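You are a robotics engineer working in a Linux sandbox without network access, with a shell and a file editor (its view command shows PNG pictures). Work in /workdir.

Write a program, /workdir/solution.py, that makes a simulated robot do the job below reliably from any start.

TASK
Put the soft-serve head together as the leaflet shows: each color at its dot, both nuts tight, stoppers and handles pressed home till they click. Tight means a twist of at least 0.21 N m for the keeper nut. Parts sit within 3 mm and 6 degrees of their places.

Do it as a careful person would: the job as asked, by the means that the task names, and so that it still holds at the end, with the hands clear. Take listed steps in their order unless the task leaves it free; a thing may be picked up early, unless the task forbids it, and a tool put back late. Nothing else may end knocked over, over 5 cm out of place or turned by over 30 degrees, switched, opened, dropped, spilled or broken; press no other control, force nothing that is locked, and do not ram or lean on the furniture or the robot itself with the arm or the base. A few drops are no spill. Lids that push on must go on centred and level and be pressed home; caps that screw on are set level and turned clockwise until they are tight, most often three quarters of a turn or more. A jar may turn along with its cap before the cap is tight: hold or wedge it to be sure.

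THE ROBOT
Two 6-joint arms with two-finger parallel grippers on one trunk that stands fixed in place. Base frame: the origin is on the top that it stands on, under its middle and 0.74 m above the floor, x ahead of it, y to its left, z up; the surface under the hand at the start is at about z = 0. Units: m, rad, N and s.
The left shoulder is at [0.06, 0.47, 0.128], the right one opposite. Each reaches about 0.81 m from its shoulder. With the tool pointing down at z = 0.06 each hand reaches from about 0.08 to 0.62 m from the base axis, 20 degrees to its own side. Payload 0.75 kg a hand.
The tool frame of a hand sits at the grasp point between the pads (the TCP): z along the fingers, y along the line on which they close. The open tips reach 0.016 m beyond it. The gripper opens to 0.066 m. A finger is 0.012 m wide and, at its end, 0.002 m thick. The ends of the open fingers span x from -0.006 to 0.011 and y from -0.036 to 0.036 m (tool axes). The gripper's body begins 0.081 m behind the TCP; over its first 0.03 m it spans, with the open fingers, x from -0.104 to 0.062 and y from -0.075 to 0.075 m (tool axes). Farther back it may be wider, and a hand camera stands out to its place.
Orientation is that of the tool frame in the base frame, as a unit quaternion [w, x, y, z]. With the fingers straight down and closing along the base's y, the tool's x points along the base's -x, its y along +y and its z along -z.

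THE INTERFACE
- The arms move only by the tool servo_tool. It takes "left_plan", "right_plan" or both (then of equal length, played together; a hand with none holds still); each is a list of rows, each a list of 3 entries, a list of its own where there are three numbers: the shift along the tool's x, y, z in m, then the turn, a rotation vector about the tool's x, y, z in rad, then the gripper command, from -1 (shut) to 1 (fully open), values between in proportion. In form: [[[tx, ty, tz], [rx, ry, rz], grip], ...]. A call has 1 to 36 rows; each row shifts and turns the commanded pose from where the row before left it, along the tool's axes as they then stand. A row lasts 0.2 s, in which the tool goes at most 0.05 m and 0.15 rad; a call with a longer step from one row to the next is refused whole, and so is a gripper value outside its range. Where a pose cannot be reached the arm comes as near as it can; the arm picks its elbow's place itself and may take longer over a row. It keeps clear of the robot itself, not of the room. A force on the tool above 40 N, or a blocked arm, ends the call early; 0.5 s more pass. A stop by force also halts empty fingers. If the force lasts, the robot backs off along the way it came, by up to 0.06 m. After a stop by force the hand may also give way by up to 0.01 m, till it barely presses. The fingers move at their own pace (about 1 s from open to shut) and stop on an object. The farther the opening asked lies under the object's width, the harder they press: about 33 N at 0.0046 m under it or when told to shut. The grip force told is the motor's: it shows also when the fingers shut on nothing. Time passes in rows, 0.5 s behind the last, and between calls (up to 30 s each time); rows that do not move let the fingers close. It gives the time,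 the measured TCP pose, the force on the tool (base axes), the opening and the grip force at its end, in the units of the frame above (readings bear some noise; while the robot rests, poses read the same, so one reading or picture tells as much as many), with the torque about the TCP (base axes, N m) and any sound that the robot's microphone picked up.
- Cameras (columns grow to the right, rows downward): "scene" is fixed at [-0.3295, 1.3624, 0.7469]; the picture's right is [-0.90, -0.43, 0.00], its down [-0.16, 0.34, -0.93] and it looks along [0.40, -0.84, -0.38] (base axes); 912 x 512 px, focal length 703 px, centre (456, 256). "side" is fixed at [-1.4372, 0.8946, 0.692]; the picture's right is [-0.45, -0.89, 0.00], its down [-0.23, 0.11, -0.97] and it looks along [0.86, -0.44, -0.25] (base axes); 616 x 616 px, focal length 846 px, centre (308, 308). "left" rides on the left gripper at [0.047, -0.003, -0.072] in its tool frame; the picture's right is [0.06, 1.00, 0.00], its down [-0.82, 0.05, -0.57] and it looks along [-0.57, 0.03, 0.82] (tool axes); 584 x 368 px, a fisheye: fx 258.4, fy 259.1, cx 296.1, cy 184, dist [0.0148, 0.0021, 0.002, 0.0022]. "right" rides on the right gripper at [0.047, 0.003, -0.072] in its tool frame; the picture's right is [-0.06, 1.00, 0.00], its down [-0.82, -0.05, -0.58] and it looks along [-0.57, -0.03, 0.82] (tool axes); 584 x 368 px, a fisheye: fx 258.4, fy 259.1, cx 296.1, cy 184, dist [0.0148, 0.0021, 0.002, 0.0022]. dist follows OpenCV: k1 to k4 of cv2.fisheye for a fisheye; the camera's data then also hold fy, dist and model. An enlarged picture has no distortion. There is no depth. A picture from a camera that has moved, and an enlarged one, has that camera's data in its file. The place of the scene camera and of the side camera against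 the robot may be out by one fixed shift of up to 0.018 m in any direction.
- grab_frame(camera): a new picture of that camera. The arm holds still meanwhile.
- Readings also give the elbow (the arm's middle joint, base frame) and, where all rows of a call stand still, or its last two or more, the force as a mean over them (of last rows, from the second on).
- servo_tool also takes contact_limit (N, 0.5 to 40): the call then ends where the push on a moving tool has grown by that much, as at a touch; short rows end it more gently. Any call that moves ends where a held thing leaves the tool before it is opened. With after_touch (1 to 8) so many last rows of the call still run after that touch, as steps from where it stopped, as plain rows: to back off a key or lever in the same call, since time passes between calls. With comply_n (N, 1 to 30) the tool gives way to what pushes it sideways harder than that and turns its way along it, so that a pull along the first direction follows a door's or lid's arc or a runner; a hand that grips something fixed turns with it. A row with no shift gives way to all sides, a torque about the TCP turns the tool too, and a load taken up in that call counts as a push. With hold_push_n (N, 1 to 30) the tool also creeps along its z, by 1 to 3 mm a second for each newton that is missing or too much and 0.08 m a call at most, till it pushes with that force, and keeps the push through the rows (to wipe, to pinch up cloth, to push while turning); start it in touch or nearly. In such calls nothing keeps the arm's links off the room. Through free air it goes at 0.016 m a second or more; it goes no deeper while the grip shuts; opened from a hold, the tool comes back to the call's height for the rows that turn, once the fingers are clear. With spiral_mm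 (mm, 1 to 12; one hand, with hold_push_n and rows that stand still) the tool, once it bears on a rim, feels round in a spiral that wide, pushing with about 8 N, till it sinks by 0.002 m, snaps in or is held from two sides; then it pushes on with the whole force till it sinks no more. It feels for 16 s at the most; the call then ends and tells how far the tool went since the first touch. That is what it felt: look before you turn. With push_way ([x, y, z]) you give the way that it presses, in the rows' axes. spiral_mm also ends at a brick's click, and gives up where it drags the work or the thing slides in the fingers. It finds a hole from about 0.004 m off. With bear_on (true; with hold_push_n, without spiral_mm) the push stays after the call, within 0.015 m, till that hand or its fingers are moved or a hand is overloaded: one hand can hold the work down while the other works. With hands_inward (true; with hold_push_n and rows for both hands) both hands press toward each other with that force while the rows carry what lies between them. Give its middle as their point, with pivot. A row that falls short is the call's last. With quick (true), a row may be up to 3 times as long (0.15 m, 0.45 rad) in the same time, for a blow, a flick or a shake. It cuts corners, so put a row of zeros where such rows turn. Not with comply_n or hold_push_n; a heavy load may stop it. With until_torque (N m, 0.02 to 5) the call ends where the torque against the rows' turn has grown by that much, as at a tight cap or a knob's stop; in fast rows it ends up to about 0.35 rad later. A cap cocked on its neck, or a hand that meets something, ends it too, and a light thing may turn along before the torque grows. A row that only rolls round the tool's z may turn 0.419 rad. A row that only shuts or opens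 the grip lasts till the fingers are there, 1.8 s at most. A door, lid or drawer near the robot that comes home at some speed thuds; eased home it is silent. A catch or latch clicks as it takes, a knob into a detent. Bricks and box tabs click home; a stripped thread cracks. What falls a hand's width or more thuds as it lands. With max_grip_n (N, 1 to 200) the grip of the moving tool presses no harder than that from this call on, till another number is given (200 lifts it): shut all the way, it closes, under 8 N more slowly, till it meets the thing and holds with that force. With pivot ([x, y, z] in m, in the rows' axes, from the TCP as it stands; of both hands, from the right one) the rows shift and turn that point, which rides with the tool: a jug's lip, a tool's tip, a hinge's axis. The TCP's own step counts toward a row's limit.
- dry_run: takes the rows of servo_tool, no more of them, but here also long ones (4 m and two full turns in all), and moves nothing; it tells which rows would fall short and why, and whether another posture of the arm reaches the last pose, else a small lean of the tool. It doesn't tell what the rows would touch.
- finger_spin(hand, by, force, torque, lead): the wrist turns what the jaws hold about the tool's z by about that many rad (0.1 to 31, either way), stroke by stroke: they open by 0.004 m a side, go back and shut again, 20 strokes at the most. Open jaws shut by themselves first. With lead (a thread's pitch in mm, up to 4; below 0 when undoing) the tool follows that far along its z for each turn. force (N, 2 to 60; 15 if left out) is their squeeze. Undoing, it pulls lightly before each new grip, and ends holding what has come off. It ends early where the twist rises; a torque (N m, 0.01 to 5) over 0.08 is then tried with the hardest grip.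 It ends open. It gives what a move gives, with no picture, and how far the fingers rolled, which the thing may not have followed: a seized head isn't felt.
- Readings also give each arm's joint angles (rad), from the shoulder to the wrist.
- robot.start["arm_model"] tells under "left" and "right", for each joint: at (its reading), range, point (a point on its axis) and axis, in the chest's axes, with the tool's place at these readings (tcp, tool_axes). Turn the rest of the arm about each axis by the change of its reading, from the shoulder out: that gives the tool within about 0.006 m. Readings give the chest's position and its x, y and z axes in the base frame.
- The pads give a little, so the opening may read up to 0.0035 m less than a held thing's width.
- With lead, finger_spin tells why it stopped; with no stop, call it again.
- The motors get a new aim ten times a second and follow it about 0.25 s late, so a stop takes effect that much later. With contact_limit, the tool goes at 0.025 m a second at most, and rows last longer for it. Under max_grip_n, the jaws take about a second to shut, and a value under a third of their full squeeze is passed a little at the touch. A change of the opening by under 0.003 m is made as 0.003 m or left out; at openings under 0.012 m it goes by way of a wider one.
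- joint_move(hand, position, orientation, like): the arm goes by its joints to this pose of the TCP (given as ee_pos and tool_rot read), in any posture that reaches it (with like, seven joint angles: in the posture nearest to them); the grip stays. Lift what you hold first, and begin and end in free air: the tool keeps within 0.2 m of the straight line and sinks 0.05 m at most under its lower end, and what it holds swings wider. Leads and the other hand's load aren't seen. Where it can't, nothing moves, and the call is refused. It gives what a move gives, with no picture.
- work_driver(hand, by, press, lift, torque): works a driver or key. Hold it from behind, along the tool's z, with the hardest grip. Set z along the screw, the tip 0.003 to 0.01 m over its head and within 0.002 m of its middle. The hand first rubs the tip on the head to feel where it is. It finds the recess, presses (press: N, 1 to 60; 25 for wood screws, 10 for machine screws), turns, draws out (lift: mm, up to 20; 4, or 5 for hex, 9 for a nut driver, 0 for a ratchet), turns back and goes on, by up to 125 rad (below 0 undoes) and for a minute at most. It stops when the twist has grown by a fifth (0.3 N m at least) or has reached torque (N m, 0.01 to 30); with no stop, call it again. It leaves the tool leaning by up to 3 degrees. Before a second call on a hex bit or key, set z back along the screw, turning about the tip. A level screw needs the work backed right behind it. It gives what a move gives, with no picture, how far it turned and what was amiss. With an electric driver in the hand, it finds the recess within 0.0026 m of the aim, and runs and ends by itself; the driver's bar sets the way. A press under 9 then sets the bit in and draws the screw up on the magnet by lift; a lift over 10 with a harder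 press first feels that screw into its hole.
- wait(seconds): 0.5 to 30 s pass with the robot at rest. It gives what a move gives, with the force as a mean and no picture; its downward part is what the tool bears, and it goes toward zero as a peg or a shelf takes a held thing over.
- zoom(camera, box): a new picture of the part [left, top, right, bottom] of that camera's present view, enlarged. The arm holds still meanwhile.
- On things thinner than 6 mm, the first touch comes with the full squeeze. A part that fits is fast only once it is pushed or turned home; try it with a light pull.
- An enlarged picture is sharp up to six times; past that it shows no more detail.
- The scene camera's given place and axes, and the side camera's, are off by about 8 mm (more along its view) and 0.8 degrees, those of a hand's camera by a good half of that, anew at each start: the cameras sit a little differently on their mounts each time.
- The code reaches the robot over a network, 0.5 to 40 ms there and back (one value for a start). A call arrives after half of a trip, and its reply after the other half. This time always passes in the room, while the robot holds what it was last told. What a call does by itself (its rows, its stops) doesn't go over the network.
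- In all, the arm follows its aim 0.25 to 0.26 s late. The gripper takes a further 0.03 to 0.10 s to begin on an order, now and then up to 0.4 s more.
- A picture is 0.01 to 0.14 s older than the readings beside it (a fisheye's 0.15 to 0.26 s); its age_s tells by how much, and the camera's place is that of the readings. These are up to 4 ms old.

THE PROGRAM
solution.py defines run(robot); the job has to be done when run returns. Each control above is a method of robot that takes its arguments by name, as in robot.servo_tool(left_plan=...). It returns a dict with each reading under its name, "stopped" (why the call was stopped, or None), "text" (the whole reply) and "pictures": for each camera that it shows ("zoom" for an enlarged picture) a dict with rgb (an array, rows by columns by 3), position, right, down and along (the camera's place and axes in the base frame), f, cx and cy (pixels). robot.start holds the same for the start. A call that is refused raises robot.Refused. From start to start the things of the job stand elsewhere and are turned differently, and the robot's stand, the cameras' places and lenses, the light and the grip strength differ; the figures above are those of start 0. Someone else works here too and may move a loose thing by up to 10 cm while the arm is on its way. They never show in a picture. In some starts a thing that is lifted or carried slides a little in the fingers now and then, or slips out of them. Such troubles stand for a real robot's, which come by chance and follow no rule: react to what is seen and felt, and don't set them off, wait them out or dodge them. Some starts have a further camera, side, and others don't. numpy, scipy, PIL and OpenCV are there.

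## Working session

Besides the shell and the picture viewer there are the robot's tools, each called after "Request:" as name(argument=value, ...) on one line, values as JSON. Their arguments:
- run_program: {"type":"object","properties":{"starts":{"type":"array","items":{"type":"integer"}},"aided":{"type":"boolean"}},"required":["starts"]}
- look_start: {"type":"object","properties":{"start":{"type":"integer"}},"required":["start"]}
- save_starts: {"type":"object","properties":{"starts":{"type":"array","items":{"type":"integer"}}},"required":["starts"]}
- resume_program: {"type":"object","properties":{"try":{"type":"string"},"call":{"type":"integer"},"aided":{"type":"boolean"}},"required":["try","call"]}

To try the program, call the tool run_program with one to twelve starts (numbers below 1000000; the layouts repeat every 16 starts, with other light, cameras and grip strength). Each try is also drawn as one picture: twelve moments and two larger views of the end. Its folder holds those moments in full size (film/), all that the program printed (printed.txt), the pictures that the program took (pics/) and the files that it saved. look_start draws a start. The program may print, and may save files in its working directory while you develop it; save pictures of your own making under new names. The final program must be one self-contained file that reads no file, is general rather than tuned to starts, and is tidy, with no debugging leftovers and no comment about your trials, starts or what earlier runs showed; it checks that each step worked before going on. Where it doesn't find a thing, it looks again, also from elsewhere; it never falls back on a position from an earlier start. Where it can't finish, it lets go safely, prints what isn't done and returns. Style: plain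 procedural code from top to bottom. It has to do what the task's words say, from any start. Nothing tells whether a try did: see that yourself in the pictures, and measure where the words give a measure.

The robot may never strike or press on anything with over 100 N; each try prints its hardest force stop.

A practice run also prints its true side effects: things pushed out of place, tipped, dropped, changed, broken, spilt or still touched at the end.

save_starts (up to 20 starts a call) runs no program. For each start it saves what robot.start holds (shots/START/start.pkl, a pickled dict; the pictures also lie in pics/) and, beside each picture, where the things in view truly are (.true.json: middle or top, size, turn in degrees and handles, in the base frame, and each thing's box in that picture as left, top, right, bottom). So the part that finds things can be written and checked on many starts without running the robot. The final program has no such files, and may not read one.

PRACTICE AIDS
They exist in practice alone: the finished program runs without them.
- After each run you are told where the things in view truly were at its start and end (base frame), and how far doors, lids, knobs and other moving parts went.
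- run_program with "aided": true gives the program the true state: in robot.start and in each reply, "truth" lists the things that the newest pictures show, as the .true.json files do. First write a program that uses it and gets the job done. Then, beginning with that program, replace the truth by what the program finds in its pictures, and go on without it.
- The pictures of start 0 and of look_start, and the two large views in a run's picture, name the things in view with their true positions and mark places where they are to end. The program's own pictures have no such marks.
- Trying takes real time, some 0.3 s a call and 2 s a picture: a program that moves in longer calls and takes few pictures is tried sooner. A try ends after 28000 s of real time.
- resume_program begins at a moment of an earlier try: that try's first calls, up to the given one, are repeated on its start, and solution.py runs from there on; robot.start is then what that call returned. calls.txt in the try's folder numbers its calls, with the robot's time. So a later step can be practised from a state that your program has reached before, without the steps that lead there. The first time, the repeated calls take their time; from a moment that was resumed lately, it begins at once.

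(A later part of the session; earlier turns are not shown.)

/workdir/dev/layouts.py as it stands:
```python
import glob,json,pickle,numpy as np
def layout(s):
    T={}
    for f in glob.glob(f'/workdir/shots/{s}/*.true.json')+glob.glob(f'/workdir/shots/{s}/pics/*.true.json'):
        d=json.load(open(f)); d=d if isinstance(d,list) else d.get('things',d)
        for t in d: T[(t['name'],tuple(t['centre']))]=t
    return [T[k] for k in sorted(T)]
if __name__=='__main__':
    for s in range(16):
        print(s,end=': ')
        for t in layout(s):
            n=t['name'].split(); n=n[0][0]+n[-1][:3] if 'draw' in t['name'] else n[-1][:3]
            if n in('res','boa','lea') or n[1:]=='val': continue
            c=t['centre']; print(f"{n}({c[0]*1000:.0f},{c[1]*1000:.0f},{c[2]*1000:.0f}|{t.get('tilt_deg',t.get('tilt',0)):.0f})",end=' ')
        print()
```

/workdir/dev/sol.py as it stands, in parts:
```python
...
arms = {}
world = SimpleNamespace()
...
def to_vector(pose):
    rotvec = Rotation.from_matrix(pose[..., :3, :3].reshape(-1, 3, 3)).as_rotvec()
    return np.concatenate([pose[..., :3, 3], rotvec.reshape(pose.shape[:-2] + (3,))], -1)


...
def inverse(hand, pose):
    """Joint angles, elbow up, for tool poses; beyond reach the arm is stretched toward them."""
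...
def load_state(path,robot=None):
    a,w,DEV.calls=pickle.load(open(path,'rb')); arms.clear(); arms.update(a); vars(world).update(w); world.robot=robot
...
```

```bash
cd /workdir && cat src/45_finding.py src/50_looking.py src/80_start.py
```

```text
# ---------------------------------------------------------------- finding things on the table

def open_pixels(view, solids):
    """Ones where a picture shows neither the fingers nor any of these solids."""
    clouds = [place(true_pose(view.hand, view.q), finger) for finger in finger_points(view.width - 0.006)]
    mask = np.ones(view.rgb.shape[:2], np.float32)
    for cloud in clouds + [skin(solid) for solid in solids + arm_solids(view.hand, view.q)[:1]]:
        cloud = cloud[(cloud - view.camera[:3, 3]) @ view.camera[:3, 2] > 0.02]
        if len(cloud) > 2:
            cv2.fillConvexPoly(mask, cv2.convexHull(project(view, cloud).astype(np.int32)), 0)
    return cv2.erode(mask, np.ones((3, 3)))


def flatten(view, image, height):
    """A picture laid out on the table's cells at a height."""
    corner = np.array([TABLE_X[0, 0], TABLE_Y[0, 0], height]) - view.camera[:3, 3]
    lens = np.array([[view.f, 0, view.centre[0]], [0, view.f, view.centre[1]], [0, 0, 1]])
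    to_pixels = lens @ view.camera[:3, :3].T @ np.stack([CELL * Y, CELL * X, corner], 1)
    return cv2.warpPerspective(image, to_pixels, TABLE_X.shape[::-1], flags=cv2.INTER_LINEAR | cv2.WARP_INVERSE_MAP)


def edge_directions(image):
    """The direction of edges, doubled so that it doesn't matter which side is the brighter."""
    down, across = np.gradient(image)
    return np.dstack([down ** 2 - across ** 2, 2 * down * across]) / (down ** 2 + across ** 2 + 0.04 ** 2)[..., None]


def table_map(views, tint, height, solids):
    """A tint, or the edges, for each cell of the table at a height: the mean of the pictures, and how well it was seen."""
    total, weights = 0, 0.03
    for view in views:
        coarse = np.dstack(np.meshgrid(*[np.linspace(0, len(view.rgb), 30)] * 2))
        steepness = cv2.resize(np.maximum(-rays(view, coarse)[..., 2], 0).astype(np.float32) ** 4, view.rgb.shape[1::-1])
        weight = flatten(view, steepness * open_pixels(view, solids), height)[..., None]
        if tint == 'edges':
            layers = edge_directions(np.log(flatten(view, view.smooth, height).mean(2) + 20))
        else:
            layers = flatten(view, tint_map(view, tint, 0.8), height)[..., None]
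        total, weights = total + weight * layers, weights + weight
    return total / weights, weights


def match(layers, template, size, widest_yaw, allowed=True):
    """The score and level pose at which template(u, v, yaw) suits a table map best."""
    a, b = np.meshgrid(*[np.arange(-int(size / CELL), int(size / CELL) + 1) * CELL] * 2, indexing='ij')

    def best_at(yaw):
        kernels = np.atleast_3d(template(a * np.cos(yaw) + b * np.sin(yaw), b * np.cos(yaw) - a * np.sin(yaw), yaw))
        score = sum(cv2.filter2D(layers[..., k], -1, kernels[..., k].astype(np.float32), borderType=cv2.BORDER_CONSTANT)
                    for k in range(layers.shape[2])) * allowed
        at = np.unravel_index(score.argmax(), score.shape)
        return score[at], yaw, upright(TABLE_X[at], TABLE_Y[at], 0, yaw)

    rough = best_first(map(best_at, np.arange(-widest_yaw, widest_yaw, 0.06)))[0][1]
    return best_first(map(best_at, rough + np.arange(-2, 3) * 0.015))[0][::2]


def contrast(inside, around):
    return inside / inside.sum() - (around & ~inside) / (around & ~inside).sum()


def find_fixtures(views):
    """Finds the leaflet, by its lower edge, and the two boards."""
    solids = head_solids() + robot_solids()
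    white, weights = table_map(views, 'white', 0.0, solids)
    white = np.clip(white - np.median(white[weights > 0.3]), -0.1, 1) * (weights > 0.06)
    score, pose = match(white, lambda u, v, yaw: contrast((np.abs(u - 0.01) < 0.01) & (np.abs(v) < 0.21), (np.abs(u) < 0.02) & (np.abs(v) < 0.245)),
                        0.25, 0.5, TABLE_X > world.head[0, 3] + 0.08)
    if score > 0.08:
        world.fixtures['leaflet'] = leaflet_solids(pose)
    world.dbg = [(score, pose)]
    green = table_map(views, 'green', BOARD_TOP, solids)[0]
    for hand, (half, _) in BOARDS.items():
        score, pose = match(green, lambda u, v, yaw: contrast((np.abs(u) < 0.085) & (np.abs(v) < half), (np.abs(u) < 0.1) & (np.abs(v) < half + 0.015)),
                            0.155, 0.8, SIDE[hand] * (TABLE_Y - world.head[1, 3]) > 0)
        if score > 0.4:
            world.fixtures[hand] = board_solids(hand, pose)
        world.dbg.append((score, pose))


def bar_template(u, v, yaw):
    """Edge directions along the bar's sides and round its holes."""
    sides = np.exp(-((np.abs(u) - 0.015) / CELL) ** 2) * (np.abs(v) < 0.11) - np.exp(-((np.abs(v) - 0.112) / CELL) ** 2) * (np.abs(u) < 0.012)
    holes = sum(np.exp(-((np.hypot(u, v - y) - r) / CELL) ** 2 + 2j * np.arctan2(v - y, u))
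                for y, r in zip(BORES + STUDS, (0.0072,) * 3 + (0.0049,) * 2))
    doubled = (sides / np.abs(sides).sum() + 2 * holes / np.abs(holes).sum()) * np.exp(2j * yaw) / 3
    return np.dstack([doubled.real, doubled.imag])


def bar_candidates(views):
    """Poses of the bar on its rest, on a board and on the table, the likeliest first."""
    solids = head_solids() + robot_solids() + world.fixtures.get('leaflet', [])
    found = []
    for height in (BAR_REST, 0.0):
        score, pose = match(table_map(views, 'edges', height + 0.008, solids)[0], bar_template, 0.12, np.pi / 2)
        found.append((score, shifted(pose, height * Z)))
    world.dbg += [f[0] for f in found]
    return [pose for _, pose in best_first(found)]


def candidates(views, part, count):
    """Places on the table that look like a round part, the likeliest first."""
    solids = head_solids() + robot_solids() + world.fixtures.get('leaflet', []) + loose_solids(part)
    size = {'valve': 0.008, 'handle': 0.01, 'spring': 0.007}.get(part.kind, 0.006)
    heights = {'valve': (0.068, 0.014), 'handle': (0.018, 0.06)}.get(part.kind, (0.016,))
    found = []
    for height in heights:
        heat = table_map(views, part.colour, height, solids)[0][..., 0]
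        if part.kind == 'nut':
            heat = cv2.morphologyEx(np.minimum(heat, 1), cv2.MORPH_OPEN, np.ones((7, 7)))
        heat = blur(heat, 0.8 * size / CELL)
        ring = [np.roll(heat, np.round(4 * size / CELL * np.array([np.cos(a), np.sin(a)])).astype(int), (0, 1)) for a in np.arange(12) * np.pi / 6]
        heat = (heat - np.sort(ring, 0)[-5:].mean(0)) * np.where((TABLE_X < 0.6) & (np.abs(TABLE_Y) < 0.59), 1, 0.3)
        for _ in range(count):
            at = np.unravel_index(heat.argmax(), heat.shape)
            found.append((heat[at] * (1 if height == heights[0] else 0.6), np.array([TABLE_X[at], TABLE_Y[at], height])))
            heat[np.hypot(TABLE_X - TABLE_X[at], TABLE_Y - TABLE_Y[at]) < 3.5 * size] = 0
    world.dbg += [round(float(f[0]), 2) for f in best_first(found)]
    return [near for score, near in best_first(found)[:count] if score > 0.03]


# ---------------------------------------------------------------- looking for parts

def nearer_hand(point):
    return 'left' if point[1] > 0 else 'right'


def go_and_look(hand, points, distance, liking, but=None):
    """Takes a hand's camera to where it sees points unhidden; liking(ways from them to the camera) rates the places."""
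    target = points.mean(0)
    scale, aside, lean, roll = grid((1, 1.3), np.arange(-np.pi, np.pi, np.pi / 8), (0.05, 0.25, 0.45, 0.65, 0.85), (0, -0.9, 0.9, -1.8, 1.8))
    poses = viewing_poses(target, scale * distance, heading_to(hand, target) + aside, lean, roll)
    q, eyes = joints_for(hand, poses), spot(poses, camera_mount(hand)[:3, 3])
    cost = 0.1 * np.abs(q - arms[hand].q).max(1) + 0.08 * np.abs(q[:, 3]) + 0.6 * scale - liking(unit(eyes - target))
    usable = np.flatnonzero((joint_room(q) > 0.08) & (q[:, 4] > 0.5))
    usable = usable[np.argsort(cost[usable])]
    screens = [solid for solid in fixed_solids() + loose_solids(but) if gap(solid, target) < 0.25]
    usable = usable[clearance(hand, q[usable] + arms[hand].errors[:6], carried_shape(hand), obstacles(hand)) > 0.025][:150]
    hidden = 1 - in_sight(eyes[usable, None], points[None], screens).mean(1)
    for k in usable[np.argsort(cost[usable] + 3 * hidden)][:5]:
        if find_route(hand, q[k]) is not None:
            return travel(hand, q[k], rest=2)
    raise Setback('no place to look from')


def close_ups(hand, points, but=None):
    """Two enlarged pictures of some points, from well apart."""
    views, target = [], points.mean(0)

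    def liking(ways):
        apart = [np.minimum(np.arccos(ways @ unit(view.camera[:3, 3] - target)), 0.85) for view in views]
        return 2 * sum(apart) - np.abs(np.arccos(ways[:, 2]) - 0.55)

    for _ in range(2):
        go_and_look(hand, points, 0.2 + np.ptp(points, axis=0).max() / 2, liking, but)
        views.append(snap_at(hand, points, 0.025))
    return views


def survey(hand, places):
    """Wide pictures of places on the table, from as nearly above as may be."""
    views = []
    for x, y in places:
        go_and_look(hand, np.array([[x, y, 0.01]]), 0.38, lambda ways: -1.5 * np.arccos(ways[:, 2]))
        views.append(snap(hand))
    return views


def survey_table():
    places = ((0.2, 0.02), (0.14, 0.24), (0.28, 0.42), (0.46, 0.42), (0.36, 0.24), (0.48, 0.17), (0.44, 0.0))
    return [view for hand in sorted(SIDE, key=lambda hand: arms[hand].parked) for view in survey(hand, np.array(places) * [1, SIDE[hand]])]


def around(near, kind):
    """Points that mark out the room which a part may take up near a place."""
    reach = {'valve': 0.012, 'handle': 0.025}.get(kind, 0.013)
    points = near + reach * np.array([X, -X, Y, -Y])
    return np.vstack([points, near + [0, 0, {'valve': 0.06, 'handle': 0.02}.get(kind, 0.0)]]) if near[2] < 0.2 else points


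def settled(kind, pose):
    """A pose, lifted or lowered onto the table or a board if it is within the measuring error of one."""
    z, r = (np.zeros(1), np.zeros(1)) if kind == 'bar' else profile_of(kind)
    lowest = pose[2, 3] + np.min(z * pose[2, 2] - r * np.hypot(*pose[:2, 2]))
    levels = np.array([0, BAR_REST] if kind == 'bar' else [0, BOARD_TOP]) - lowest
    lift = levels[np.abs(levels).argmin()]
    return shifted(pose, lift * Z) if abs(lift) < 0.0035 else pose


def examine(part, near):
    """Looks closely at a place (for the bar, a pose) and keeps the part's pose if it is there."""
    if part.kind == 'bar':
        views = close_ups(nearer_hand(near[:3, 3]), place(near, [[0, y, 0.01] for y in STUDS + BORES]), part)
        pose, score = fit_bar(views, near, [0.005] * 3 + [0.05] * 3, (4, 3, 2, 1.2, 0.8, 0.8))
    else:
        views = close_ups(nearer_hand(near), around(near, part.kind), part)
        score, pose = measure_round(views, part, near)
    taken = any(other is not part and other.pose is not None and other.kind == part.kind
                and norm(middle(other) - spot(pose, length(part.kind) / 2 * Z)) < 0.013 for other in world.parts)
    log('examine', part.kind, part.colour, f'{score:.2f}', to_vector(pose), taken)
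    if score < LEAST_LIKENESS[part.kind] or taken:
        return False
    part.pose, part.views = settled(part.kind, pose), views[-1:]
    return True


def search(part, views):
    """Examines the places where wide pictures seem to show a part, till it is found."""
    part.pose, world.dbg = None, []
    places = bar_candidates(views) if part.kind == 'bar' else candidates(views, part, 6)
    log('candidates', part.kind, world.dbg[:6])
    for near in places:
        key = (part.kind, part.colour, near[:3, 3] if part.kind == 'bar' else near)
        if not any(key[:2] == seen[:2] and norm(key[2] - seen[2]) < 0.012 for seen in world.empty):
            try:
                if examine(part, near):
                    return True
            except Setback as setback:
                log('   ', setback)
            world.empty.append(key)
    return False


def read_dots():
    """The colour of the dot under each bore."""
    dots = place(world.head, [[-0.029, y, 0.0887] for y in BORES])
    scores = np.zeros((3, 3))
    for hand in sorted(SIDE, key=lambda hand: arms[hand].parked):
        go_and_look(hand, dots, 0.24, lambda ways: 2 * np.minimum(-ways @ world.head[:3, 0], 0.6))
        view = snap_at(hand, dots, 0.02)
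        scale = pixels_per_mm(view, dots[1])
        scores += [sample(blur(tint_map(view, colour, scale), scale), project(view, dots)[None], 0.0)[0] for colour in FLAVOURS]
        order = max(permutations(range(3)), key=lambda order: scores[order, range(3)].sum())
        log('dots', scores.round(2).tolist())
        if np.sort(scores[order, range(3)])[1] > 0.5:
            return [FLAVOURS[k] for k in order]
    raise Setback('the dots cannot be read')


# ---------------------------------------------------------------- getting ready

def list_parts():
    """The parts, in the order in which they are easiest to find."""
    kinds = (('bar', ['metal']), ('valve', FLAVOURS), ('handle', FLAVOURS), ('stopper', ['red'] * 2), ('nut', ['black'] * 2), ('spring', ['coil'] * 3))
    return [SimpleNamespace(kind=kind, colour=colour, pose=None, failed=[], views=[], home=False) for kind, colours in kinds for colour in colours]


def get_ready():
    """Calibrates both arms on the head, and finds everything on the table."""
    for hand in sorted(SIDE, key=lambda hand: -SIDE[hand] * arms[hand].read[1, 3]):
        reset_posture(hand)
    world.unsearched = [box(np.eye(4), (0.0, -0.38, 0), (0.7, 0.38, 0.15)), box(np.eye(4), (0.22, -0.7, 0), (0.7, 0.7, 0.15)),
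                        box(np.eye(4), (0.56, -0.3, 0), (0.7, 0.3, 0.27))]
    for hand in SIDE:
        if not arms[other_hand(hand)].parked:
            park(other_hand(hand))
        if not learn_arm(hand):
            raise Setback('the head cannot be seen')
    views = survey_table()
    find_fixtures(views)
    log('fixtures', [(round(float(sc), 2), to_vector(p)[[0, 1, 5]].round(3).tolist()) for sc, p in world.dbg])
    world.parts = list_parts()
    for part in world.parts:
        search(part, views)
    world.unsearched = []
    world.dots = read_dots()
```

```bash
cd /workdir && cat src/60_planning.py src/70_handling.py dev/harness.py exp/common.py exp/s5.py exp/s4.py
```

```text
# ---------------------------------------------------------------- choosing grasps

def grasps_of(kind):
    """Ways to hold a part: the tool's pose in the part's frame, the width, and a cost.

    The angle between the fingers and the part's axis is positive where the camera is on the side of its foot.
    """
    found = []
    for angle, tip in zip(*grid(np.radians(GRASP_ANGLES[kind]), (0.005, 0.009, 0.014))):
        height = GRASP_HEIGHT[kind]
        width = 0.03 if kind == 'bar' else 2 * np.interp(height, *profile_of(kind)) + 0.001 * (kind == 'nut')
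        found.append((hand_pose(height * Z, np.pi / 2 * (kind == 'bar'), angle) @ frame(at=(-0.003, 0, tip - 0.016)), width, 25 * (0.014 - tip)))
    if kind in ('spring', 'stopper', 'nut'):
        for angle in (-np.pi / 2, np.pi / 2):
            pose = frame(about(X, angle), length(kind) / 2 * Z) @ frame(at=(-0.003, 0, -0.011))
            found.append((pose, length(kind), 1.5))
    return [SimpleNamespace(pose=pose, width=width, cost=cost) for pose, width, cost in found]


def spins_for(kind, pose, grasp):
    """Turns about a part's own axis at which a grasp is worth trying."""
    if kind == 'bar':
        return np.array([0, np.pi])
    if abs(pose[2, 2]) > 0.6:
        return np.arange(0, 2 * np.pi, np.pi / 18)
    down, fingers = -pose[2, :3], grasp.pose[:3, 2]
    straight_down = np.arctan2(down[1], down[0]) - np.arctan2(fingers[1], fingers[0])
    return straight_down + (np.array([0, -0.2, 0.2]) if abs(grasp.pose[2, 1]) < 0.5 else np.arange(-0.75, 0.8, 0.25))


def postures(hand, kind, poses, grasp, solids, rise, spare=0.005):
    """For each of a part's poses, the cost and tool pose of the best way to have it in a grasp, coming from above."""
    spins = [spins_for(kind, pose, grasp) for pose in poses]
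    owner = np.repeat(np.arange(len(poses)), [len(spin) for spin in spins])
    tools = np.array(poses)[owner] @ frame(about(Z, np.concatenate(spins))) @ grasp.pose
    lean = np.arccos(np.clip(-tools[:, 2, 2], -1, 1))
    q = joints_for(hand, tools)
    room = np.minimum(joint_room(q), joint_room(joints_for(hand, shifted(tools, rise * Z))))
    cost = np.full(len(tools), np.inf)
    good = np.flatnonzero((lean < 1.15) & (room > 0))
    if len(good):
        clear = clearance(hand, q[good] + arms[hand].errors[:6], hand_balls(grasp.width + 2 * spare), solids)
        cost[good] = (0.5 * lean[good] ** 2 + 2 * np.maximum(0.3 - room[good], 0) + 0.15 * np.abs(q[good, 3])
                      + 0.7 * np.maximum(0.8 - q[good, 4], 0) + np.where(clear > 0.001, 200 * np.maximum(0.005 - clear, 0), np.inf))
    best = [np.flatnonzero(owner == k)[cost[owner == k].argmin()] for k in range(len(poses))]
    return cost[best], tools[best]


def resting_places(part):
    """Poses in which a part may be laid down for a new grasp."""
    spots = np.stack(grid(np.arange(0.1, 0.52, 0.02), np.arange(-0.5, 0.51, 0.02), [0.01]), 1)
    free = np.min([gap(solid, spots) for solid in obstacles('left', part)], 0)
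    free[np.hypot(spots[:, 0] - 0.06, np.abs(spots[:, 1]) - 0.47) < 0.2] = 0
    chosen = []
    while free.max() > length(part.kind) / 2 + 0.02 and len(chosen) < 14:
        chosen.append((spots[free.argmax()] * [1, 1, 0], 20 * max(0.06 - free.max(), 0)))
        free[norm(spots - spots[free.argmax()], axis=1) < 0.1] = 0
    poses = [pose for pose in resting_poses(part.kind) if abs(pose[2, 2]) < 0.1][::2] + [frame()] * (part.kind in ('nut', 'spring'))
    return [shifted(pose, at) for at, _ in chosen for pose in poses], np.repeat([cost for _, cost in chosen], len(poses))


def either_way(part, pose):
    """A spring is the same either way up."""
    return [pose] + [pose @ frame(about(X, np.pi), length('spring') * Z)] * (part.kind == 'spring')


def plan_move(part, goal):
    """The cheapest next move that brings a part to its goal: straight there, or to a resting place for a new grasp."""
    solids = {hand: obstacles(hand, part) for hand in SIDE}
    options = []
    for hand, grasp in product(SIDE, grasps_of(part.kind)):
        starts = either_way(part, part.pose)
        costs, tools = postures(hand, part.kind, starts, grasp, solids[hand], LIFT[part.kind])
        costs += [2 * sum(hand == tried and norm(pose - tool) < 0.3 for tried, pose in part.failed) for tool in tools]
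        end = postures(hand, part.kind, [goal.pose], grasp, solids[hand], goal.rise, 0.003)[0][0] if hand in goal.hands else np.inf
        end += goal.liking(grasp)
        options.append(SimpleNamespace(hand=hand, grasp=grasp, start=starts[costs.argmin()], tool=tools[costs.argmin()],
                                       pick=costs.min() + grasp.cost, end=end, rest=None))
    best = min(options, key=lambda option: option.pick + option.end)
    best.cost = best.pick + best.end
    places, place_costs = resting_places(part) if best.cost > 2.0 and part.kind != 'bar' else ([], [])
    if len(places):
        there = lambda option: postures(option.hand, part.kind, places, option.grasp, solids[option.hand], 0.04)[0]
        enders, pickers = (sorted(options, key=key)[:12] for key in (lambda o: o.end + o.grasp.cost, lambda o: o.pick))
        onward = np.min([there(option) + option.grasp.cost + option.end for option in enders], 0)
        for option in pickers:
            costs = option.pick + there(option) + place_costs + np.minimum(onward, 9) + 0.3
            if costs.min() < best.cost:
                best = SimpleNamespace(**{**vars(option), 'cost': costs.min(), 'rest': places[costs.argmin()]})
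    if not np.isfinite(best.cost):
        raise Setback('no grasp can be found')
    return best


def goal_at(kind, x, y):
    """Where a part is to go, given in the head's frame, and which grasps suit that."""
    def liking(grasp):
        along = -grasp.pose[2, 2]
        if abs(grasp.pose[2, 1]) > 0.5 or along < (0.999 if kind == 'nut' else 0.45):
            return np.inf
        return 0.25 * (grasp.pose[2, 0] > 0.05)

    return SimpleNamespace(pose=world.head @ frame(at=(x, y, SEAT[kind])), hands=tuple(SIDE), rise=MOUTH[kind] - SEAT[kind] + 0.015, liking=liking)


# ---------------------------------------------------------------- taking and holding parts

def extent(kind, pose):
    """Points at the ends of a part."""
    return place(pose, [[0, y, 0.008] for y in (-0.112, 0, 0.112)] if kind == 'bar' else [0 * Z, length(kind) * Z])


def refit(views, part, pose, reach, swing):
    """The score and pose of a part that is known to within a reach (m) and a swing (rad)."""
    if part.kind == 'bar':
        return fit_bar(views, pose, [reach] * 3 + [swing] * 3, (3, 2, 1.2, 0.8, 0.6, 0.5))[::-1]
    near = spot(pose, length(part.kind) / 2 * Z)
    if part.kind == 'spring':
        return climb(wire_likeness(views, near), 'spring', pose, reach, [swing, swing, 2 * swing], rounds=6)
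    likeness = outline_likeness(views, part, near)
    around = [solid for solid in fixed_solids() + loose_solids(part) if gap(solid, near) < 0.08]
    shifts = np.stack(grid(*[np.linspace(-2, 2, 9) * reach] * 2, [0]), 1)
    pose = shifted(pose, shifts[likeness(pose, shifts).argmax()])
    pose, share = fit_round(views, part.kind, pose, (reach, swing), (1.5, 1, 0.6, 0.4, 0.3), around)
    return likeness(pose, np.zeros((1, 3)))[0] + 0.4 * share, pose


def carried_along(old, new, kind):
    """The least shift and turn that take a part from one pose to another, its turn about its own axis apart."""
    if kind == 'bar':
        rot = about(Z, to_vector(new @ inv(old))[5])
    else:
        rot = turn(np.cross(old[:3, 2], new[:3, 2]) * [0, 0, 1])
    at = GRASP_HEIGHT[kind] * Z
    return frame(rot, spot(new, at) - rot @ spot(old, at))


def lower_onto(hand, pose, point=(0, 0, 0), within=0.0006):
    """Comes down on a pose; the last millimetres serve to take out the offset that the joints' friction leaves."""
    follow(hand, shifted(pose, 0.012 * Z), step=0.008)
    for count in range(10):
        miss = spot(tool(hand), point) - spot(pose, point)
        if norm(miss[:2]) < within and miss[2] < 0.001:
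            break
        height = miss[2] - np.clip(0.5 * miss[2] + 0.0005, 0, max(miss[2], 0))
        follow(hand, shifted(pose, height * Z), step=0.0015)
    log('   lower', count, ((spot(tool(hand), point) - spot(pose, point)) * 1000).round(1), (to_vector(tool(hand) @ inv(pose))[3:] * 1000).round(), arms[hand].force)


def measure_hold(hand):
    """Measures how the part lies in the fingers, and tells whether it is there."""
    arm, part = arms[hand], arms[hand].part
    pose = tool(hand) @ arm.held
    view = snap_at(hand, extent(part.kind, pose), 0.02)
    near, across = spot(pose, length(part.kind) / 2 * Z), tool(hand)[:3, 1]
    if part.kind == 'bar':
        pose, score = fit_bar([view], pose, [0.001, 0.004, 0.003, 0.08, 0.03, 0.02], (4, 3, 2, 1.2, 0.8, 0.5, 0.4))
    elif part.kind == 'spring':
        score = wire_likeness([view], near)(pose, np.zeros((1, 3)))[0]
    else:
        likeness = outline_likeness([view], part, near)
        pose, share = fit_round([view], part.kind, pose, (0.001, 0.03), (0.8, 0.5, 0.3, 0.2, 0.2))
        score = likeness(pose, np.zeros((1, 3)))[0] + 0.4 * share
    held = inv(tool(hand)) @ pose
    log('   hold', view.n, f'{score:.2f}', 'foot', (held[:3, 3] * 1000).round(1), 'was', (arm.held[:3, 3] * 1000).round(1), 'axis', held[:3, 2], 'was', arm.held[:3, 2], arm.width)
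    DEV.draw(view, part.kind, pose)
    arm.held = held
    return score


def pick(part, move):
    """Takes a part from above, after a last look at where it is."""
    hand, arm = move.hand, arms[move.hand]
    arm.opening = min(move.grasp.width + 0.022, OPEN)
    travel(hand, joints_for(hand, shifted(move.tool, LIFT[part.kind] * Z)), rest=2)
    view = snap_at(hand, extent(part.kind, part.pose), 0.02)
    score, pose = refit([view], part, part.pose, 0.0015, 0.04)
    log('   last look', view.n, f'{score:.2f}', to_vector(pose) - to_vector(part.pose))
    DEV.draw(view, part.kind, pose)
    change = carried_along(part.pose, pose, part.kind)
    arm.opening = move.grasp.width + 0.01
    lower_onto(hand, change @ move.tool, within=0.001)
    set_fingers(hand, 0.0)
    log('   grip', arm.width, world.reply[hand + '_gripper_force'])
    arm.part, arm.held = part, inv(tool(hand)) @ pose @ inv(part.pose) @ move.start
    arm.held[1, 3] -= spot(arm.held, GRASP_HEIGHT[part.kind] * Z)[1]
    part.pose = None
    follow(hand, shifted(tool(hand), (LIFT[part.kind] + 0.008) * Z), step=0.015)
    measure_hold(hand)


def over_goal(hand, goal):
    """Carries the part to just above where it goes in."""
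    arm, part = arms[hand], arms[hand].part
    grasp = SimpleNamespace(pose=inv(arm.held), width=arm.width)
    cost, tools = postures(hand, part.kind, [goal.pose], grasp, obstacles(hand), goal.rise, 0.003)
    log('   goal posture', cost, joints_for(hand, tools[0]))
    travel(hand, joints_for(hand, shifted(tools[0], goal.rise * Z)), rest=2)
    return tools[0]


# ======== DEV HARNESS ========
import pickle, time, os, traceback
np.set_printoptions(precision=4, suppress=True, linewidth=200)
DEV = SimpleNamespace(n=0, truth=None, t0=time.time(), tag='', calls=0)
def log(*a):
    with open('log.txt','a') as f: f.write(' '.join(str(x) for x in a)+'\n')
def extra(r):
    skip=('time_s','ee_pos','tool_rot','contact_force','wrist_torque','width','gripper_force','joint angles','elbow','chest','joints allow','mean force','head pan')
    return ' | '.join(l for l in r['text'].split('\n') if not any(k in l.split(':')[0] for k in skip))
class Proxy:
    def __init__(s, robot): s._r=robot; s.start=robot.start; s.Refused=robot.Refused; DEV.truth=robot.start.get('truth')
    def __getattr__(s, name):
        def call(**kw):
            r=getattr(s._r,name)(**kw)
            if r.get('truth'): DEV.truth=r['truth']
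            if name not in('zoom','grab_frame','dry_run'):
                DEV.calls+=1
                e=extra(r)
                if e or r['stopped']: log(f"   [call {DEV.calls} t={r['time_s']}] {r['stopped']} :: {e}"[:420])
            return r
        return call
_snap=snap
def snap(hand, box=WIDE):
    v=_snap(hand,box); os.makedirs('v',exist_ok=True); v.n=DEV.n; DEV.n+=1
    d={k:x for k,x in vars(v).items() if k not in('smooth','rgb')}
    d.update(png=cv2.imencode('.jpg',v.rgb[...,::-1],[cv2.IMWRITE_JPEG_QUALITY,98,cv2.IMWRITE_JPEG_SAMPLING_FACTOR,cv2.IMWRITE_JPEG_SAMPLING_FACTOR_444])[1],truth=DEV.truth,tag=DEV.tag,call=DEV.calls,tool=tool(hand),head=world.head,held=getattr(arms[hand],'held',None))
    pickle.dump(d,open(f'v/{v.n:04d}.pkl','wb')); return v
def save_state(name='state'):
    pickle.dump((arms,{k:v for k,v in vars(world).items() if k not in('robot',)},DEV.calls),open(name+'.pkl','wb'))
def load_state(path,robot=None):
    a,w,DEV.calls=pickle.load(open(path,'rb')); arms.clear(); arms.update(a); vars(world).update(w); world.robot=robot
def load_view(path):
    d=pickle.load(open(path,'rb')); v=SimpleNamespace(**d); v.rgb=np.ascontiguousarray(cv2.imdecode(v.png,1)[...,::-1]); v.smooth=cv2.GaussianBlur(v.rgb.astype(np.float32),(0,0),0.8); return v
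def _draw(v,kind,pose):
    im=v.rgb.copy()
    P=helix() if kind=='spring' else bar_outline(v,pose)[0] if kind=='bar' else head_outline(v,pose)[0] if kind=='head' else round_outline(kind,eye_in(v,pose))[0]
    for p in project(v,place(pose,P)): cv2.circle(im,tuple(np.round(np.clip(p,-999,9999)*8).astype(int).tolist()),12,(255,0,255),-1,cv2.LINE_AA,3)
    os.makedirs('d',exist_ok=True); cv2.imwrite(f'd/{v.n:04d}_{kind}.jpg',im[...,::-1])
DEV.draw=_draw
def truth(word,near=None):
    c=[t for t in (DEV.truth or []) if word in t['name']]
    if near is not None: c=sorted(c,key=lambda t:norm(np.array(t['centre'])-near))[:1]
    return [(t['name'],t['centre'],t.get('tilt')) for t in c]
def aimed(hand,goal,T):
    arm=arms[hand]; G=T@arm.held
    return frame(turn(np.cross(G[:3,2],Z))@G[:3,:3],goal.pose[:3,3])@inv(arm.held) if arm.part.kind!='bar' else T
def trial(part,goal,limit,deep=.012,stay=False):
    move=plan_move(part,goal); hand=move.hand; arm=arms[hand]
    log('=====',part.kind,part.colour,hand,round(move.cost,2),round(move.pick,2),round(move.end,2),move.rest is not None,'call',DEV.calls)
    pick(part,move)
    T=over_goal(hand,goal); measure_hold(hand); foot=arm.held[:3,3]; T=aimed(hand,goal,T)
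    lower_onto(hand,shifted(T,(MOUTH[part.kind]-SEAT[part.kind]+.002)*Z),foot)
    f0=arm.force[2]
    for k in range(40):
        z=spot(tool(hand),foot)[2]
        nudge(hand,-(.004 if z>MOUTH[part.kind]-.008 or z<SEAT[part.kind]+deep else .01)*Z,step=.002)
        log(k,(spot(inv(goal.pose)@tool(hand),foot)*1000).round(1),arm.force)
        if 'snap' in world.reply['text'] or arm.force[2]-f0>limit: break
    log('foot z',spot(tool(hand),foot)[2])
    DEV.draw(snap_at(hand,extent(part.kind,goal.pose),.02),part.kind,tool(hand)@arm.held); log(truth(part.kind,spot(tool(hand),foot)))
    if stay: return hand
    nudge(hand,.7*limit/1000*Z)
    set_fingers(hand,arm.width+.012); arm.part=None; part.pose=goal.pose; part.home=True
    follow(hand,shifted(tool(hand),(goal.rise+.02)*Z),step=.01,rest=1); DEV.draw(snap_at(hand,extent(part.kind,part.pose),.03),part.kind,goal.pose); log(truth(part.kind,goal.pose[:3,3]))
    return hand
def the(kind,colour=None): return [p for p in world.parts if p.kind==kind and not p.home and colour in(None,p.colour)][0]
def aimed(hand,goal,T):
    arm=arms[hand]; G=T@arm.held
    return frame(turn(np.cross(G[:3,2],Z))@G[:3,:3],goal.pose[:3,3])@inv(arm.held) if arm.part.kind!='bar' else T
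def trial(part,goal,limit,deep=.012,stay=False):
    move=plan_move(part,goal); hand=move.hand; arm=arms[hand]
    log('=====',part.kind,part.colour,hand,round(move.cost,2),round(move.pick,2),round(move.end,2),move.rest is not None,'call',DEV.calls)
    pick(part,move)
    T=over_goal(hand,goal); measure_hold(hand); foot=arm.held[:3,3]; T=aimed(hand,goal,T)
    lower_onto(hand,shifted(T,(MOUTH[part.kind]-SEAT[part.kind]+.002)*Z),foot)
    f0=arm.force[2]
    for k in range(40):
        z=spot(tool(hand),foot)[2]
        nudge(hand,-(.004 if z>MOUTH[part.kind]-.008 or z<SEAT[part.kind]+deep else .01)*Z,step=.002)
        log(k,(spot(inv(goal.pose)@tool(hand),foot)*1000).round(1),arm.force)
        if 'snap' in world.reply['text'] or arm.force[2]-f0>limit: break
    log('foot z',spot(tool(hand),foot)[2])
    DEV.draw(snap_at(hand,extent(part.kind,goal.pose),.02),part.kind,tool(hand)@arm.held); log(truth(part.kind,spot(tool(hand),foot)))
    if stay: return hand
    nudge(hand,.7*limit/1000*Z)
    set_fingers(hand,arm.width+.012); arm.part=None; part.pose=goal.pose; part.home=True
    follow(hand,shifted(tool(hand),(goal.rise+.02)*Z),step=.01,rest=1); DEV.draw(snap_at(hand,extent(part.kind,part.pose),.03),part.kind,goal.pose); log(truth(part.kind,goal.pose[:3,3]))
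    return hand
def the(kind,colour=None): return [p for p in world.parts if p.kind==kind and not p.home and colour in(None,p.colour)][0]
def run(robot):
    load_state('/workdir/runs/018_start2/state.pkl',Proxy(robot))
    hand='right'; arm=arms[hand]; goal=goal_at('nut',0,STUDS[1])
    def st(tag,pic=True):
        if pic: v=snap(hand,[230,120,360,250])
        log(tag,'q6',arm.q[5].round(3),(inverse(hand,arm.command)[5]-arm.q[5]).round(3),arm.torque[2],arm.width,[(t['centre'],t['yaw']) for t in DEV.truth if 'nut' in t['name'] and t['centre'][2]>.1] if pic else '')
    def roll(to,step,**o):
        by=to-inverse(hand,arm.command)[5]; n=int(abs(by)/step)+1
        return play(hand,[arm.command@frame(about(Z,by*k/n)) for k in range(1,n+1)],**o)
    try:
        for k in range(20):
            roll(inverse(hand,arm.command)[5]+.05,.015); st('creep')
        set_fingers(hand,.04); st('open'); arm.part.pose=goal.pose; arm.part.home=True; arm.part=None
        nudge(hand,.06*Z); roll(0,.4)
        for k in (0,1,2): trial(the('handle',world.dots[k]),goal_at('handle',0,BORES[k]),30,.03)
    except Exception: log(traceback.format_exc())
    save_state()
def aimed(hand,goal,T):
    arm=arms[hand]; G=T@arm.held
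    return frame(turn(np.cross(G[:3,2],Z))@G[:3,:3],goal.pose[:3,3])@inv(arm.held) if arm.part.kind!='bar' else T
def trial(part,goal,limit,deep=.012,stay=False):
    move=plan_move(part,goal); hand=move.hand; arm=arms[hand]
    log('=====',part.kind,part.colour,hand,round(move.cost,2),round(move.pick,2),round(move.end,2),move.rest is not None,'call',DEV.calls)
    pick(part,move)
    T=over_goal(hand,goal); measure_hold(hand); foot=arm.held[:3,3]; T=aimed(hand,goal,T)
    lower_onto(hand,shifted(T,(MOUTH[part.kind]-SEAT[part.kind]+.002)*Z),foot)
    f0=arm.force[2]
    for k in range(40):
        z=spot(tool(hand),foot)[2]
        nudge(hand,-(.004 if z>MOUTH[part.kind]-.008 or z<SEAT[part.kind]+deep else .01)*Z,step=.002)
        log(k,(spot(inv(goal.pose)@tool(hand),foot)*1000).round(1),arm.force)
        if 'snap' in world.reply['text'] or arm.force[2]-f0>limit: break
    log('foot z',spot(tool(hand),foot)[2])
    DEV.draw(snap_at(hand,extent(part.kind,goal.pose),.02),part.kind,tool(hand)@arm.held); log(truth(part.kind,spot(tool(hand),foot)))
    if stay: return hand
    nudge(hand,.7*limit/1000*Z)
    set_fingers(hand,arm.width+.012); arm.part=None; part.pose=goal.pose; part.home=True
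    follow(hand,shifted(tool(hand),(goal.rise+.02)*Z),step=.01,rest=1); DEV.draw(snap_at(hand,extent(part.kind,part.pose),.03),part.kind,goal.pose); log(truth(part.kind,goal.pose[:3,3]))
    return hand
def the(kind,colour=None): return [p for p in world.parts if p.kind==kind and not p.home and colour in(None,p.colour)][0]
def run(robot):
    load_state('/workdir/runs/016_start2/state.pkl',Proxy(robot))
    hand='right'; arm=arms[hand]; goal=goal_at('nut',0,STUDS[1])
    def st(tag,pic=True):
        if pic: v=snap(hand,[230,120,360,250])
        log(tag,(spot(inv(goal.pose),tool(hand)[:3,3])*1000).round(1),'q6',arm.q[5].round(3),(inverse(hand,arm.command)[5]-arm.q[5]).round(3),arm.force,arm.torque,arm.width,[(t['centre'],t['yaw'],t.get('tilt')) for t in DEV.truth if 'nut' in t['name'] and t['centre'][2]>.1] if pic else '')
    def roll(to,step,**o):
        by=to-inverse(hand,arm.command)[5]; n=int(abs(by)/step)+1
        return play(hand,[arm.command@frame(about(Z,by*k/n)) for k in range(1,n+1)],**o)
    try:
        nudge(hand,.004*Z); st('start'); z=.157
        for k in range(9):
            if not roll(2.7,.1,until_torque=.1): break
            st('rolled'); set_fingers(hand,.038); roll(-2.7,.4)
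            T=tool(hand); T=frame(turn(np.cross(T[:3,2],-Z))@T[:3,:3],[*goal.pose[:2,3],z+.024]); z-=.00107
            follow(hand,T,step=.002); st('back',False)
            set_fingers(hand,0.); st('shut',False)
        st('stopped')
        for k in range(16):
            roll(inverse(hand,arm.command)[5]+.02,.01); st('creep',k%5==0)
            if abs(arm.torque[2])>.45: break
        st('end')
    except Exception: log(traceback.format_exc())
    save_state()
```

View /workdir/start0/pics/000_scene.png

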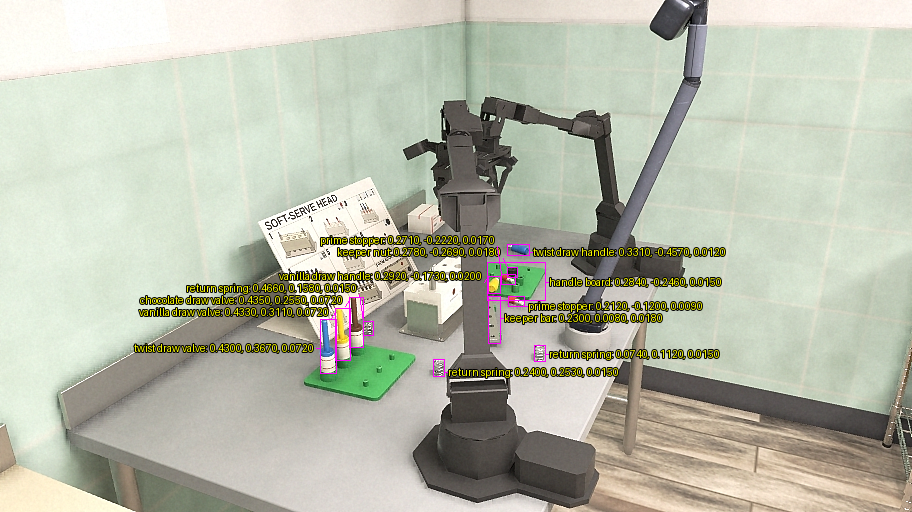

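```bash
cd /workdir && ls runs/019_start2 runs/019_start2/film && tail -45 runs/019_start2/log.txt | cut -c1-260 && tail -5 runs/019_start2/calls.txt | cut -c1-300; python3 dev/layouts.py | cut -c1-400 | head -40
```

```text
runs/019_start2:
calls.txt
d
film
film.png
log.txt
pics
printed.txt
solution.py
state.pkl
v

runs/019_start2/film:
00_712s.png
01_752s.png
02_752s.png
03_792s.png
04_834s.png
05_834s.png
06_878s.png
07_878s.png
08_925s.png
09_975s.png
10_975s.png
11_999s.png
   goal posture [0.4017] [ 1.3312  0.2701  1.4257 -0.5875  0.8182  0.8755]
   hold 28 0.85 foot [41.9  0.5 50.4] was [41.8  0.4 50.5] axis [-0.7236 -0.006  -0.6902] was [-0.7117 -0.0067 -0.7025] 0.024
   lower 4 [ 0.4 -0.3 -2.6] [-7.  1.  1.] [1.5 2.9 0.7]
0 [ 0.3 -0.7 17. ] [0.8 3.5 2. ]
1 [-0.2 -1.4 12.1] [0.4 2.8 1.3]
2 [ 0.3 -0.4 12. ] [0.2 1.8 2.3]
3 [ 0.4 -0.5  9.9] [0.2 1.2 1.3]
4 [ 0.3 -0.2  7.6] [-0.7  1.2  3.1]
5 [1.  1.3 7.2] [-1.   1.2  6.5]
6 [1.2 2.9 7.2] [-0.6  1.1  8.7]
7 [1.7 4.2 6.9] [ 0.   0.7 12.7]
8 [2.2 4.7 6.9] [-0.7  0.4 14. ]
9 [2.7 5.2 6.8] [-0.5 -0.1 14.2]
10 [3.6 6.1 6.9] [-2.  -0.9 16.4]
11 [4.6 7.2 6.9] [-1.6 -2.2 18.6]
12 [5.2 8.1 6.8] [-1.  -0.9 20.3]
13 [5.7 9.  6.6] [-1.2 -0.2 21.6]
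   [call 508 t=977.0] None :: heard: snap
14 [6.6 9.6 5.6] [-1.5 -1.3 24.3]
foot z 0.16359402013999502
[('twist draw handle', [0.282, 0.053, 0.198], 3)]
   [call 510 t=979.1] None :: right hand out of reach, approached as far as the arm can: row 1 (row 1: the arm can't take that pose from this posture; short by 0.0 m and 0.052 rad)
[('twist draw handle', [0.28, 0.05, 0.198], 0)]
===== handle yellow right 0.96 0.41 0.54 False call 511
   last look 31 0.92 [-0.0008 -0.0009  0.      0.0036  0.0188 -0.0138]
   lower 3 [-0.2 -0.4 -0.2] [-6.  6.  1.] [-0.3  0.2  1.1]
   grip 0.0242 32.5
   hold 32 0.91 foot [46.9 -0.7 44.1] was [46.9 -0.2 43.8] axis [-0.7956  0.0121 -0.6057] was [-0.7947  0.0034 -0.607 ] 0.0242
   goal posture [0.5596] [ 0.9002  0.1524  1.6612  0.9081  0.8381 -1.2833]
Traceback (most recent call last):
  File "solution.py", line 1514, in run
    for k in (0,1,2): trial(the('handle',world.dots[k]),goal_at('handle',0,BORES[k]),30,.03)
                      ~~~~~^^^^^^^^^^^^^^^^^^^^^^^^^^^^^^^^^^^^^^^^^^^^^^^^^^^^^^^^^^^^^^^^^
  File "solution.py", line 1484, in trial
    T=over_goal(hand,goal); measure_hold(hand); foot=arm.held[:3,3]; T=aimed(hand,goal,T)
  File "solution.py", line 1399, in over_goal
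    travel(hand, joints_for(hand, shifted(tools[0], goal.rise * Z)), rest=2)
    ~~~~~~^^^^^^^^^^^^^^^^^^^^^^^^^^^^^^^^^^^^^^^^^^^^^^^^^^^^^^^^^^^^^^^^^^
  File "solution.py", line 485, in travel
    swing(hand, route, rest)
    ~~~~~^^^^^^^^^^^^^^^^^^^
  File "solution.py", line 441, in swing
    raise Setback('the arm fell short')
<run_path>.Setback: the arm fell short

672 992.1 s servo_tool
673 993.2 s servo_tool
674 994.6 s servo_tool
675 994.6 s zoom
676 999.4 s servo_tool
0: chan(447,-299,12|87) bar(230,8,18|0) nut(278,-269,18|0) nut(413,-392,10|0) sto(212,-120,9|90) sto(271,-222,17|90) spr(74,112,15|0) spr(240,253,15|0) spr(466,158,15|0) than(331,-457,12|87) vhan(292,-173,20|87) 
1: chan(443,-242,20|87) bar(190,145,18|0) nut(216,-260,10|0) nut(342,-225,18|0) sto(234,-22,9|90) sto(244,-189,9|90) spr(112,265,15|0) spr(179,292,15|0) spr(448,66,15|0) than(521,-280,12|87) vhan(389,-54,12|87) 
2: chan(332,-225,42|0) bar(175,29,18|0) nut(115,-229,10|0) nut(342,-378,10|0) sto(85,-91,9|90) sto(152,-132,9|90) spr(153,201,15|0) spr(165,247,15|0) spr(215,447,15|0) than(239,-404,12|87) vhan(291,-192,20|87) 
3: chan(376,-310,20|87) bar(184,40,18|0) nut(128,-212,10|0) nut(258,-302,10|0) sto(210,-203,9|90) sto(220,-137,9|90) spr(249,70,15|0) spr(282,-72,17|15) spr(289,412,15|0) than(427,-402,19|85) vhan(362,-176,12|87) 
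4: chan(468,-123,12|87) bar(211,41,18|0) nut(226,-383,18|0) nut(227,-331,18|0) sto(191,-238,17|90) sto(240,-113,9|90) spr(305,427,15|0) spr(421,175,15|0) spr(462,-37,15|0) than(294,-310,20|87) vhan(274,-229,20|87) 
5: chan(398,-231,20|87) bar(182,69,18|0) nut(87,-264,10|0) nut(350,-274,18|0) sto(304,-227,17|90) sto(367,-59,9|90) spr(110,296,15|0) spr(272,138,15|0) spr(331,557,15|0) than(387,-327,16|97) vhan(402,-138,20|87) 
6: chan(363,-185,42|0) bar(145,-5,18|0) nut(53,-171,10|0) nut(407,-355,10|0) sto(119,-178,9|90) sto(184,-220,9|90) spr(234,-29,17|18) spr(247,244,11|90) spr(405,203,15|0) than(362,-245,42|0) vhan(363,-125,42|0) 
7: chan(472,-211,12|87) bar(185,-22,18|0) nut(244,-388,18|0) nut(300,-358,18|0) sto(290,-152,9|90) sto(308,-266,17|90) spr(188,256,23|0) spr(211,122,15|0) spr(391,188,15|0) than(327,-415,16|96) vhan(400,-216,19|85) 
8: chan(350,-370,20|87) bar(170,-70,18|0) nut(30,-257,10|0) nut(130,-277,14|90) sto(90,-165,9|90) sto(177,-237,9|90) spr(67,-102,15|0) spr(214,31,11|90) spr(342,110,15|0) than(382,-432,20|87) vhan(299,-197,14|91) 
9: chan(339,-352,20|87) bar(194,-95,18|0) nut(124,-310,10|0) nut(274,-326,18|0) sto(233,-269,9|90) sto(277,-184,9|90) spr(286,140,23|0) spr(422,345,15|0) spr(497,264,15|0) than(430,-395,20|87) vhan(446,-301,19|85) 
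10: chan(383,-330,15|96) bar(138,-47,18|0) nut(266,-371,18|0) nut(281,-496,13|31) sto(167,-287,9|90) sto(232,-318,17|90) spr(211,-61,11|90) spr(233,220,23|0) spr(390,137,15|0) than(319,-425,20|87) vhan(281,-250,18|102) 
11: chan(409,-161,12|87) bar(158,-15,18|0) nut(242,-398,18|0) nut(267,-340,18|0) sto(221,-240,17|90) sto(266,-156,9|90) spr(162,272,11|90) spr(267,163,11|90) spr(421,47,15|0) than(414,-360,12|87) vhan(347,-149,12|87) 
12: chan(435,-388,17|100) bar(246,-38,18|0) nut(265,-449,18|0) nut(355,-375,18|0) sto(247,-282,12|100) sto(279,-328,17|90) spr(155,39,15|0) spr(241,113,15|0) spr(362,278,11|90) than(502,-510,12|87) vhan(446,-263,12|87) 
13: chan(440,-220,19|85) bar(189,63,18|0) nut(220,-127,10|0) nut(381,-262,18|0) sto(284,-135,17|90) sto(312,-199,29|0) spr(176,224,15|0) spr(270,174,11|90) spr(328,454,11|90) than(443,-363,12|87) vhan(414,-119,17|77) 
14: chan(410,-327,20|87) bar(202,-4,18|0) nut(155,-305,10|0) nut(310,-299,18|0) sto(89,-136,9|90) sto(197,-168,9|90) spr(96,109,15|0) spr(190,310,15|0) spr(458,192,15|0) than(365,-389,19|85) vhan(323,-143,13|91) 
15: chan(563,-228,12|87) bar(233,5,18|0) nut(362,-458,10|0) nut(400,-395,10|0) sto(304,-236,29|0) sto(346,-174,17|90) spr(175,112,15|0) spr(182,280,11|90) spr(190,406,15|0) than(406,-301,42|0) vhan(487,-213,12|87) 
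```

View /workdir/runs/019_start2/film/11_999s.png

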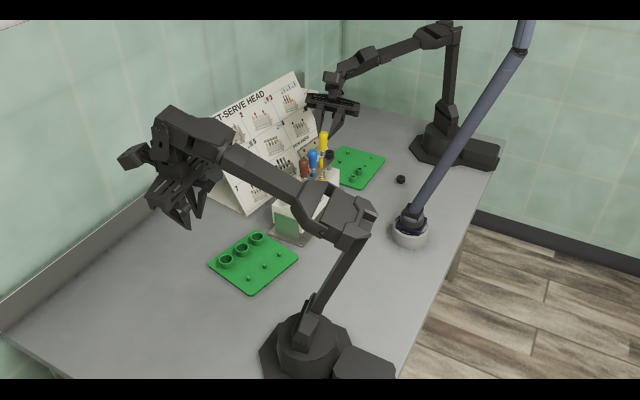

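```bash
cd /workdir && cat > /tmp/a.py <<'E'
import sys; sys.path.insert(0,'dev')
from sol import *
load_state('runs/019_start2/state.pkl')
a=arms['right']; print(a.q, inverse('right',a.command), a.force, a.errors[:6]); print(world.reply['text'])
print(to_vector(a.read), to_vector(a.command))
E
python3 /tmp/a.py; cat dev/build.py
```

```text
[ 0.8773  0.0861  1.6949  1.0091  0.8454 -1.4067] [ 0.9002  0.1308  1.5714  0.8395  0.909  -1.1734] [-1.58 -2.29 -0.88] [ 0.003   0.0007 -0.0004  0.0075  0.024  -0.0156]
time_s: 999.4
left_ee_pos: [0.2771, 0.5153, 0.3535]
left_tool_rot: [0.001, -0.09, 0.996, 0.004]
left_contact_force: [-0.1, 1.2, 0.0]
left_mean force: [-0.4, 0.14, 0.31]
left_wrist_torque: [0.01, 0.05, 0.02]
left_width: 0.0328
left_gripper_force: 0.0
left_joint angles: [-0.199, -0.367, 0.0, 1.51, -0.009, 1.995, -0.023]
left_elbow: [0.009, 0.4601, 0.429]
right_ee_pos: [0.2769, -0.0112, 0.2537]
right_tool_rot: [-0.328, 0.679, -0.55, -0.358]
right_contact_force: [-2.5, -2.9, -1.2]
right_mean force: [-1.58, -2.29, -0.88]
right_wrist_torque: [-0.03, 0.1, 0.13]
right_width: 0.0242
right_gripper_force: 33.2
right_joint angles: [0.878, 0.086, 0.0, 1.695, 1.005, 0.845, -1.403]
right_elbow: [0.1139, -0.405, 0.422]
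right joints allow a turn about the tool's z of: [4.363, -1.571]
chest position: [-0.0, 0.0001, 0.128]
chest axes: [[1.0, 0.0, 0.0], [0.0, 1.0, 0.0], [0.0, 0.0, 1.0]]
[ 0.2769 -0.0112  0.2537 -1.7782  1.4404  0.9375] [ 0.281  -0.0027  0.2579 -1.8115  1.5596  0.9074]
import sys,glob
s=''.join(open(f).read() for f in sorted(glob.glob('/workdir/src/*.py')))
h=open('/workdir/dev/harness.py').read()
open('/workdir/dev/sol.py','w').write(s+h)
if len(sys.argv)>1: s+=h+'\n\n'+open(sys.argv[1]).read()
open('/workdir/solution.py','w').write(s); compile(s,'solution.py','exec'); print(s.count('\n'),'lines')
```

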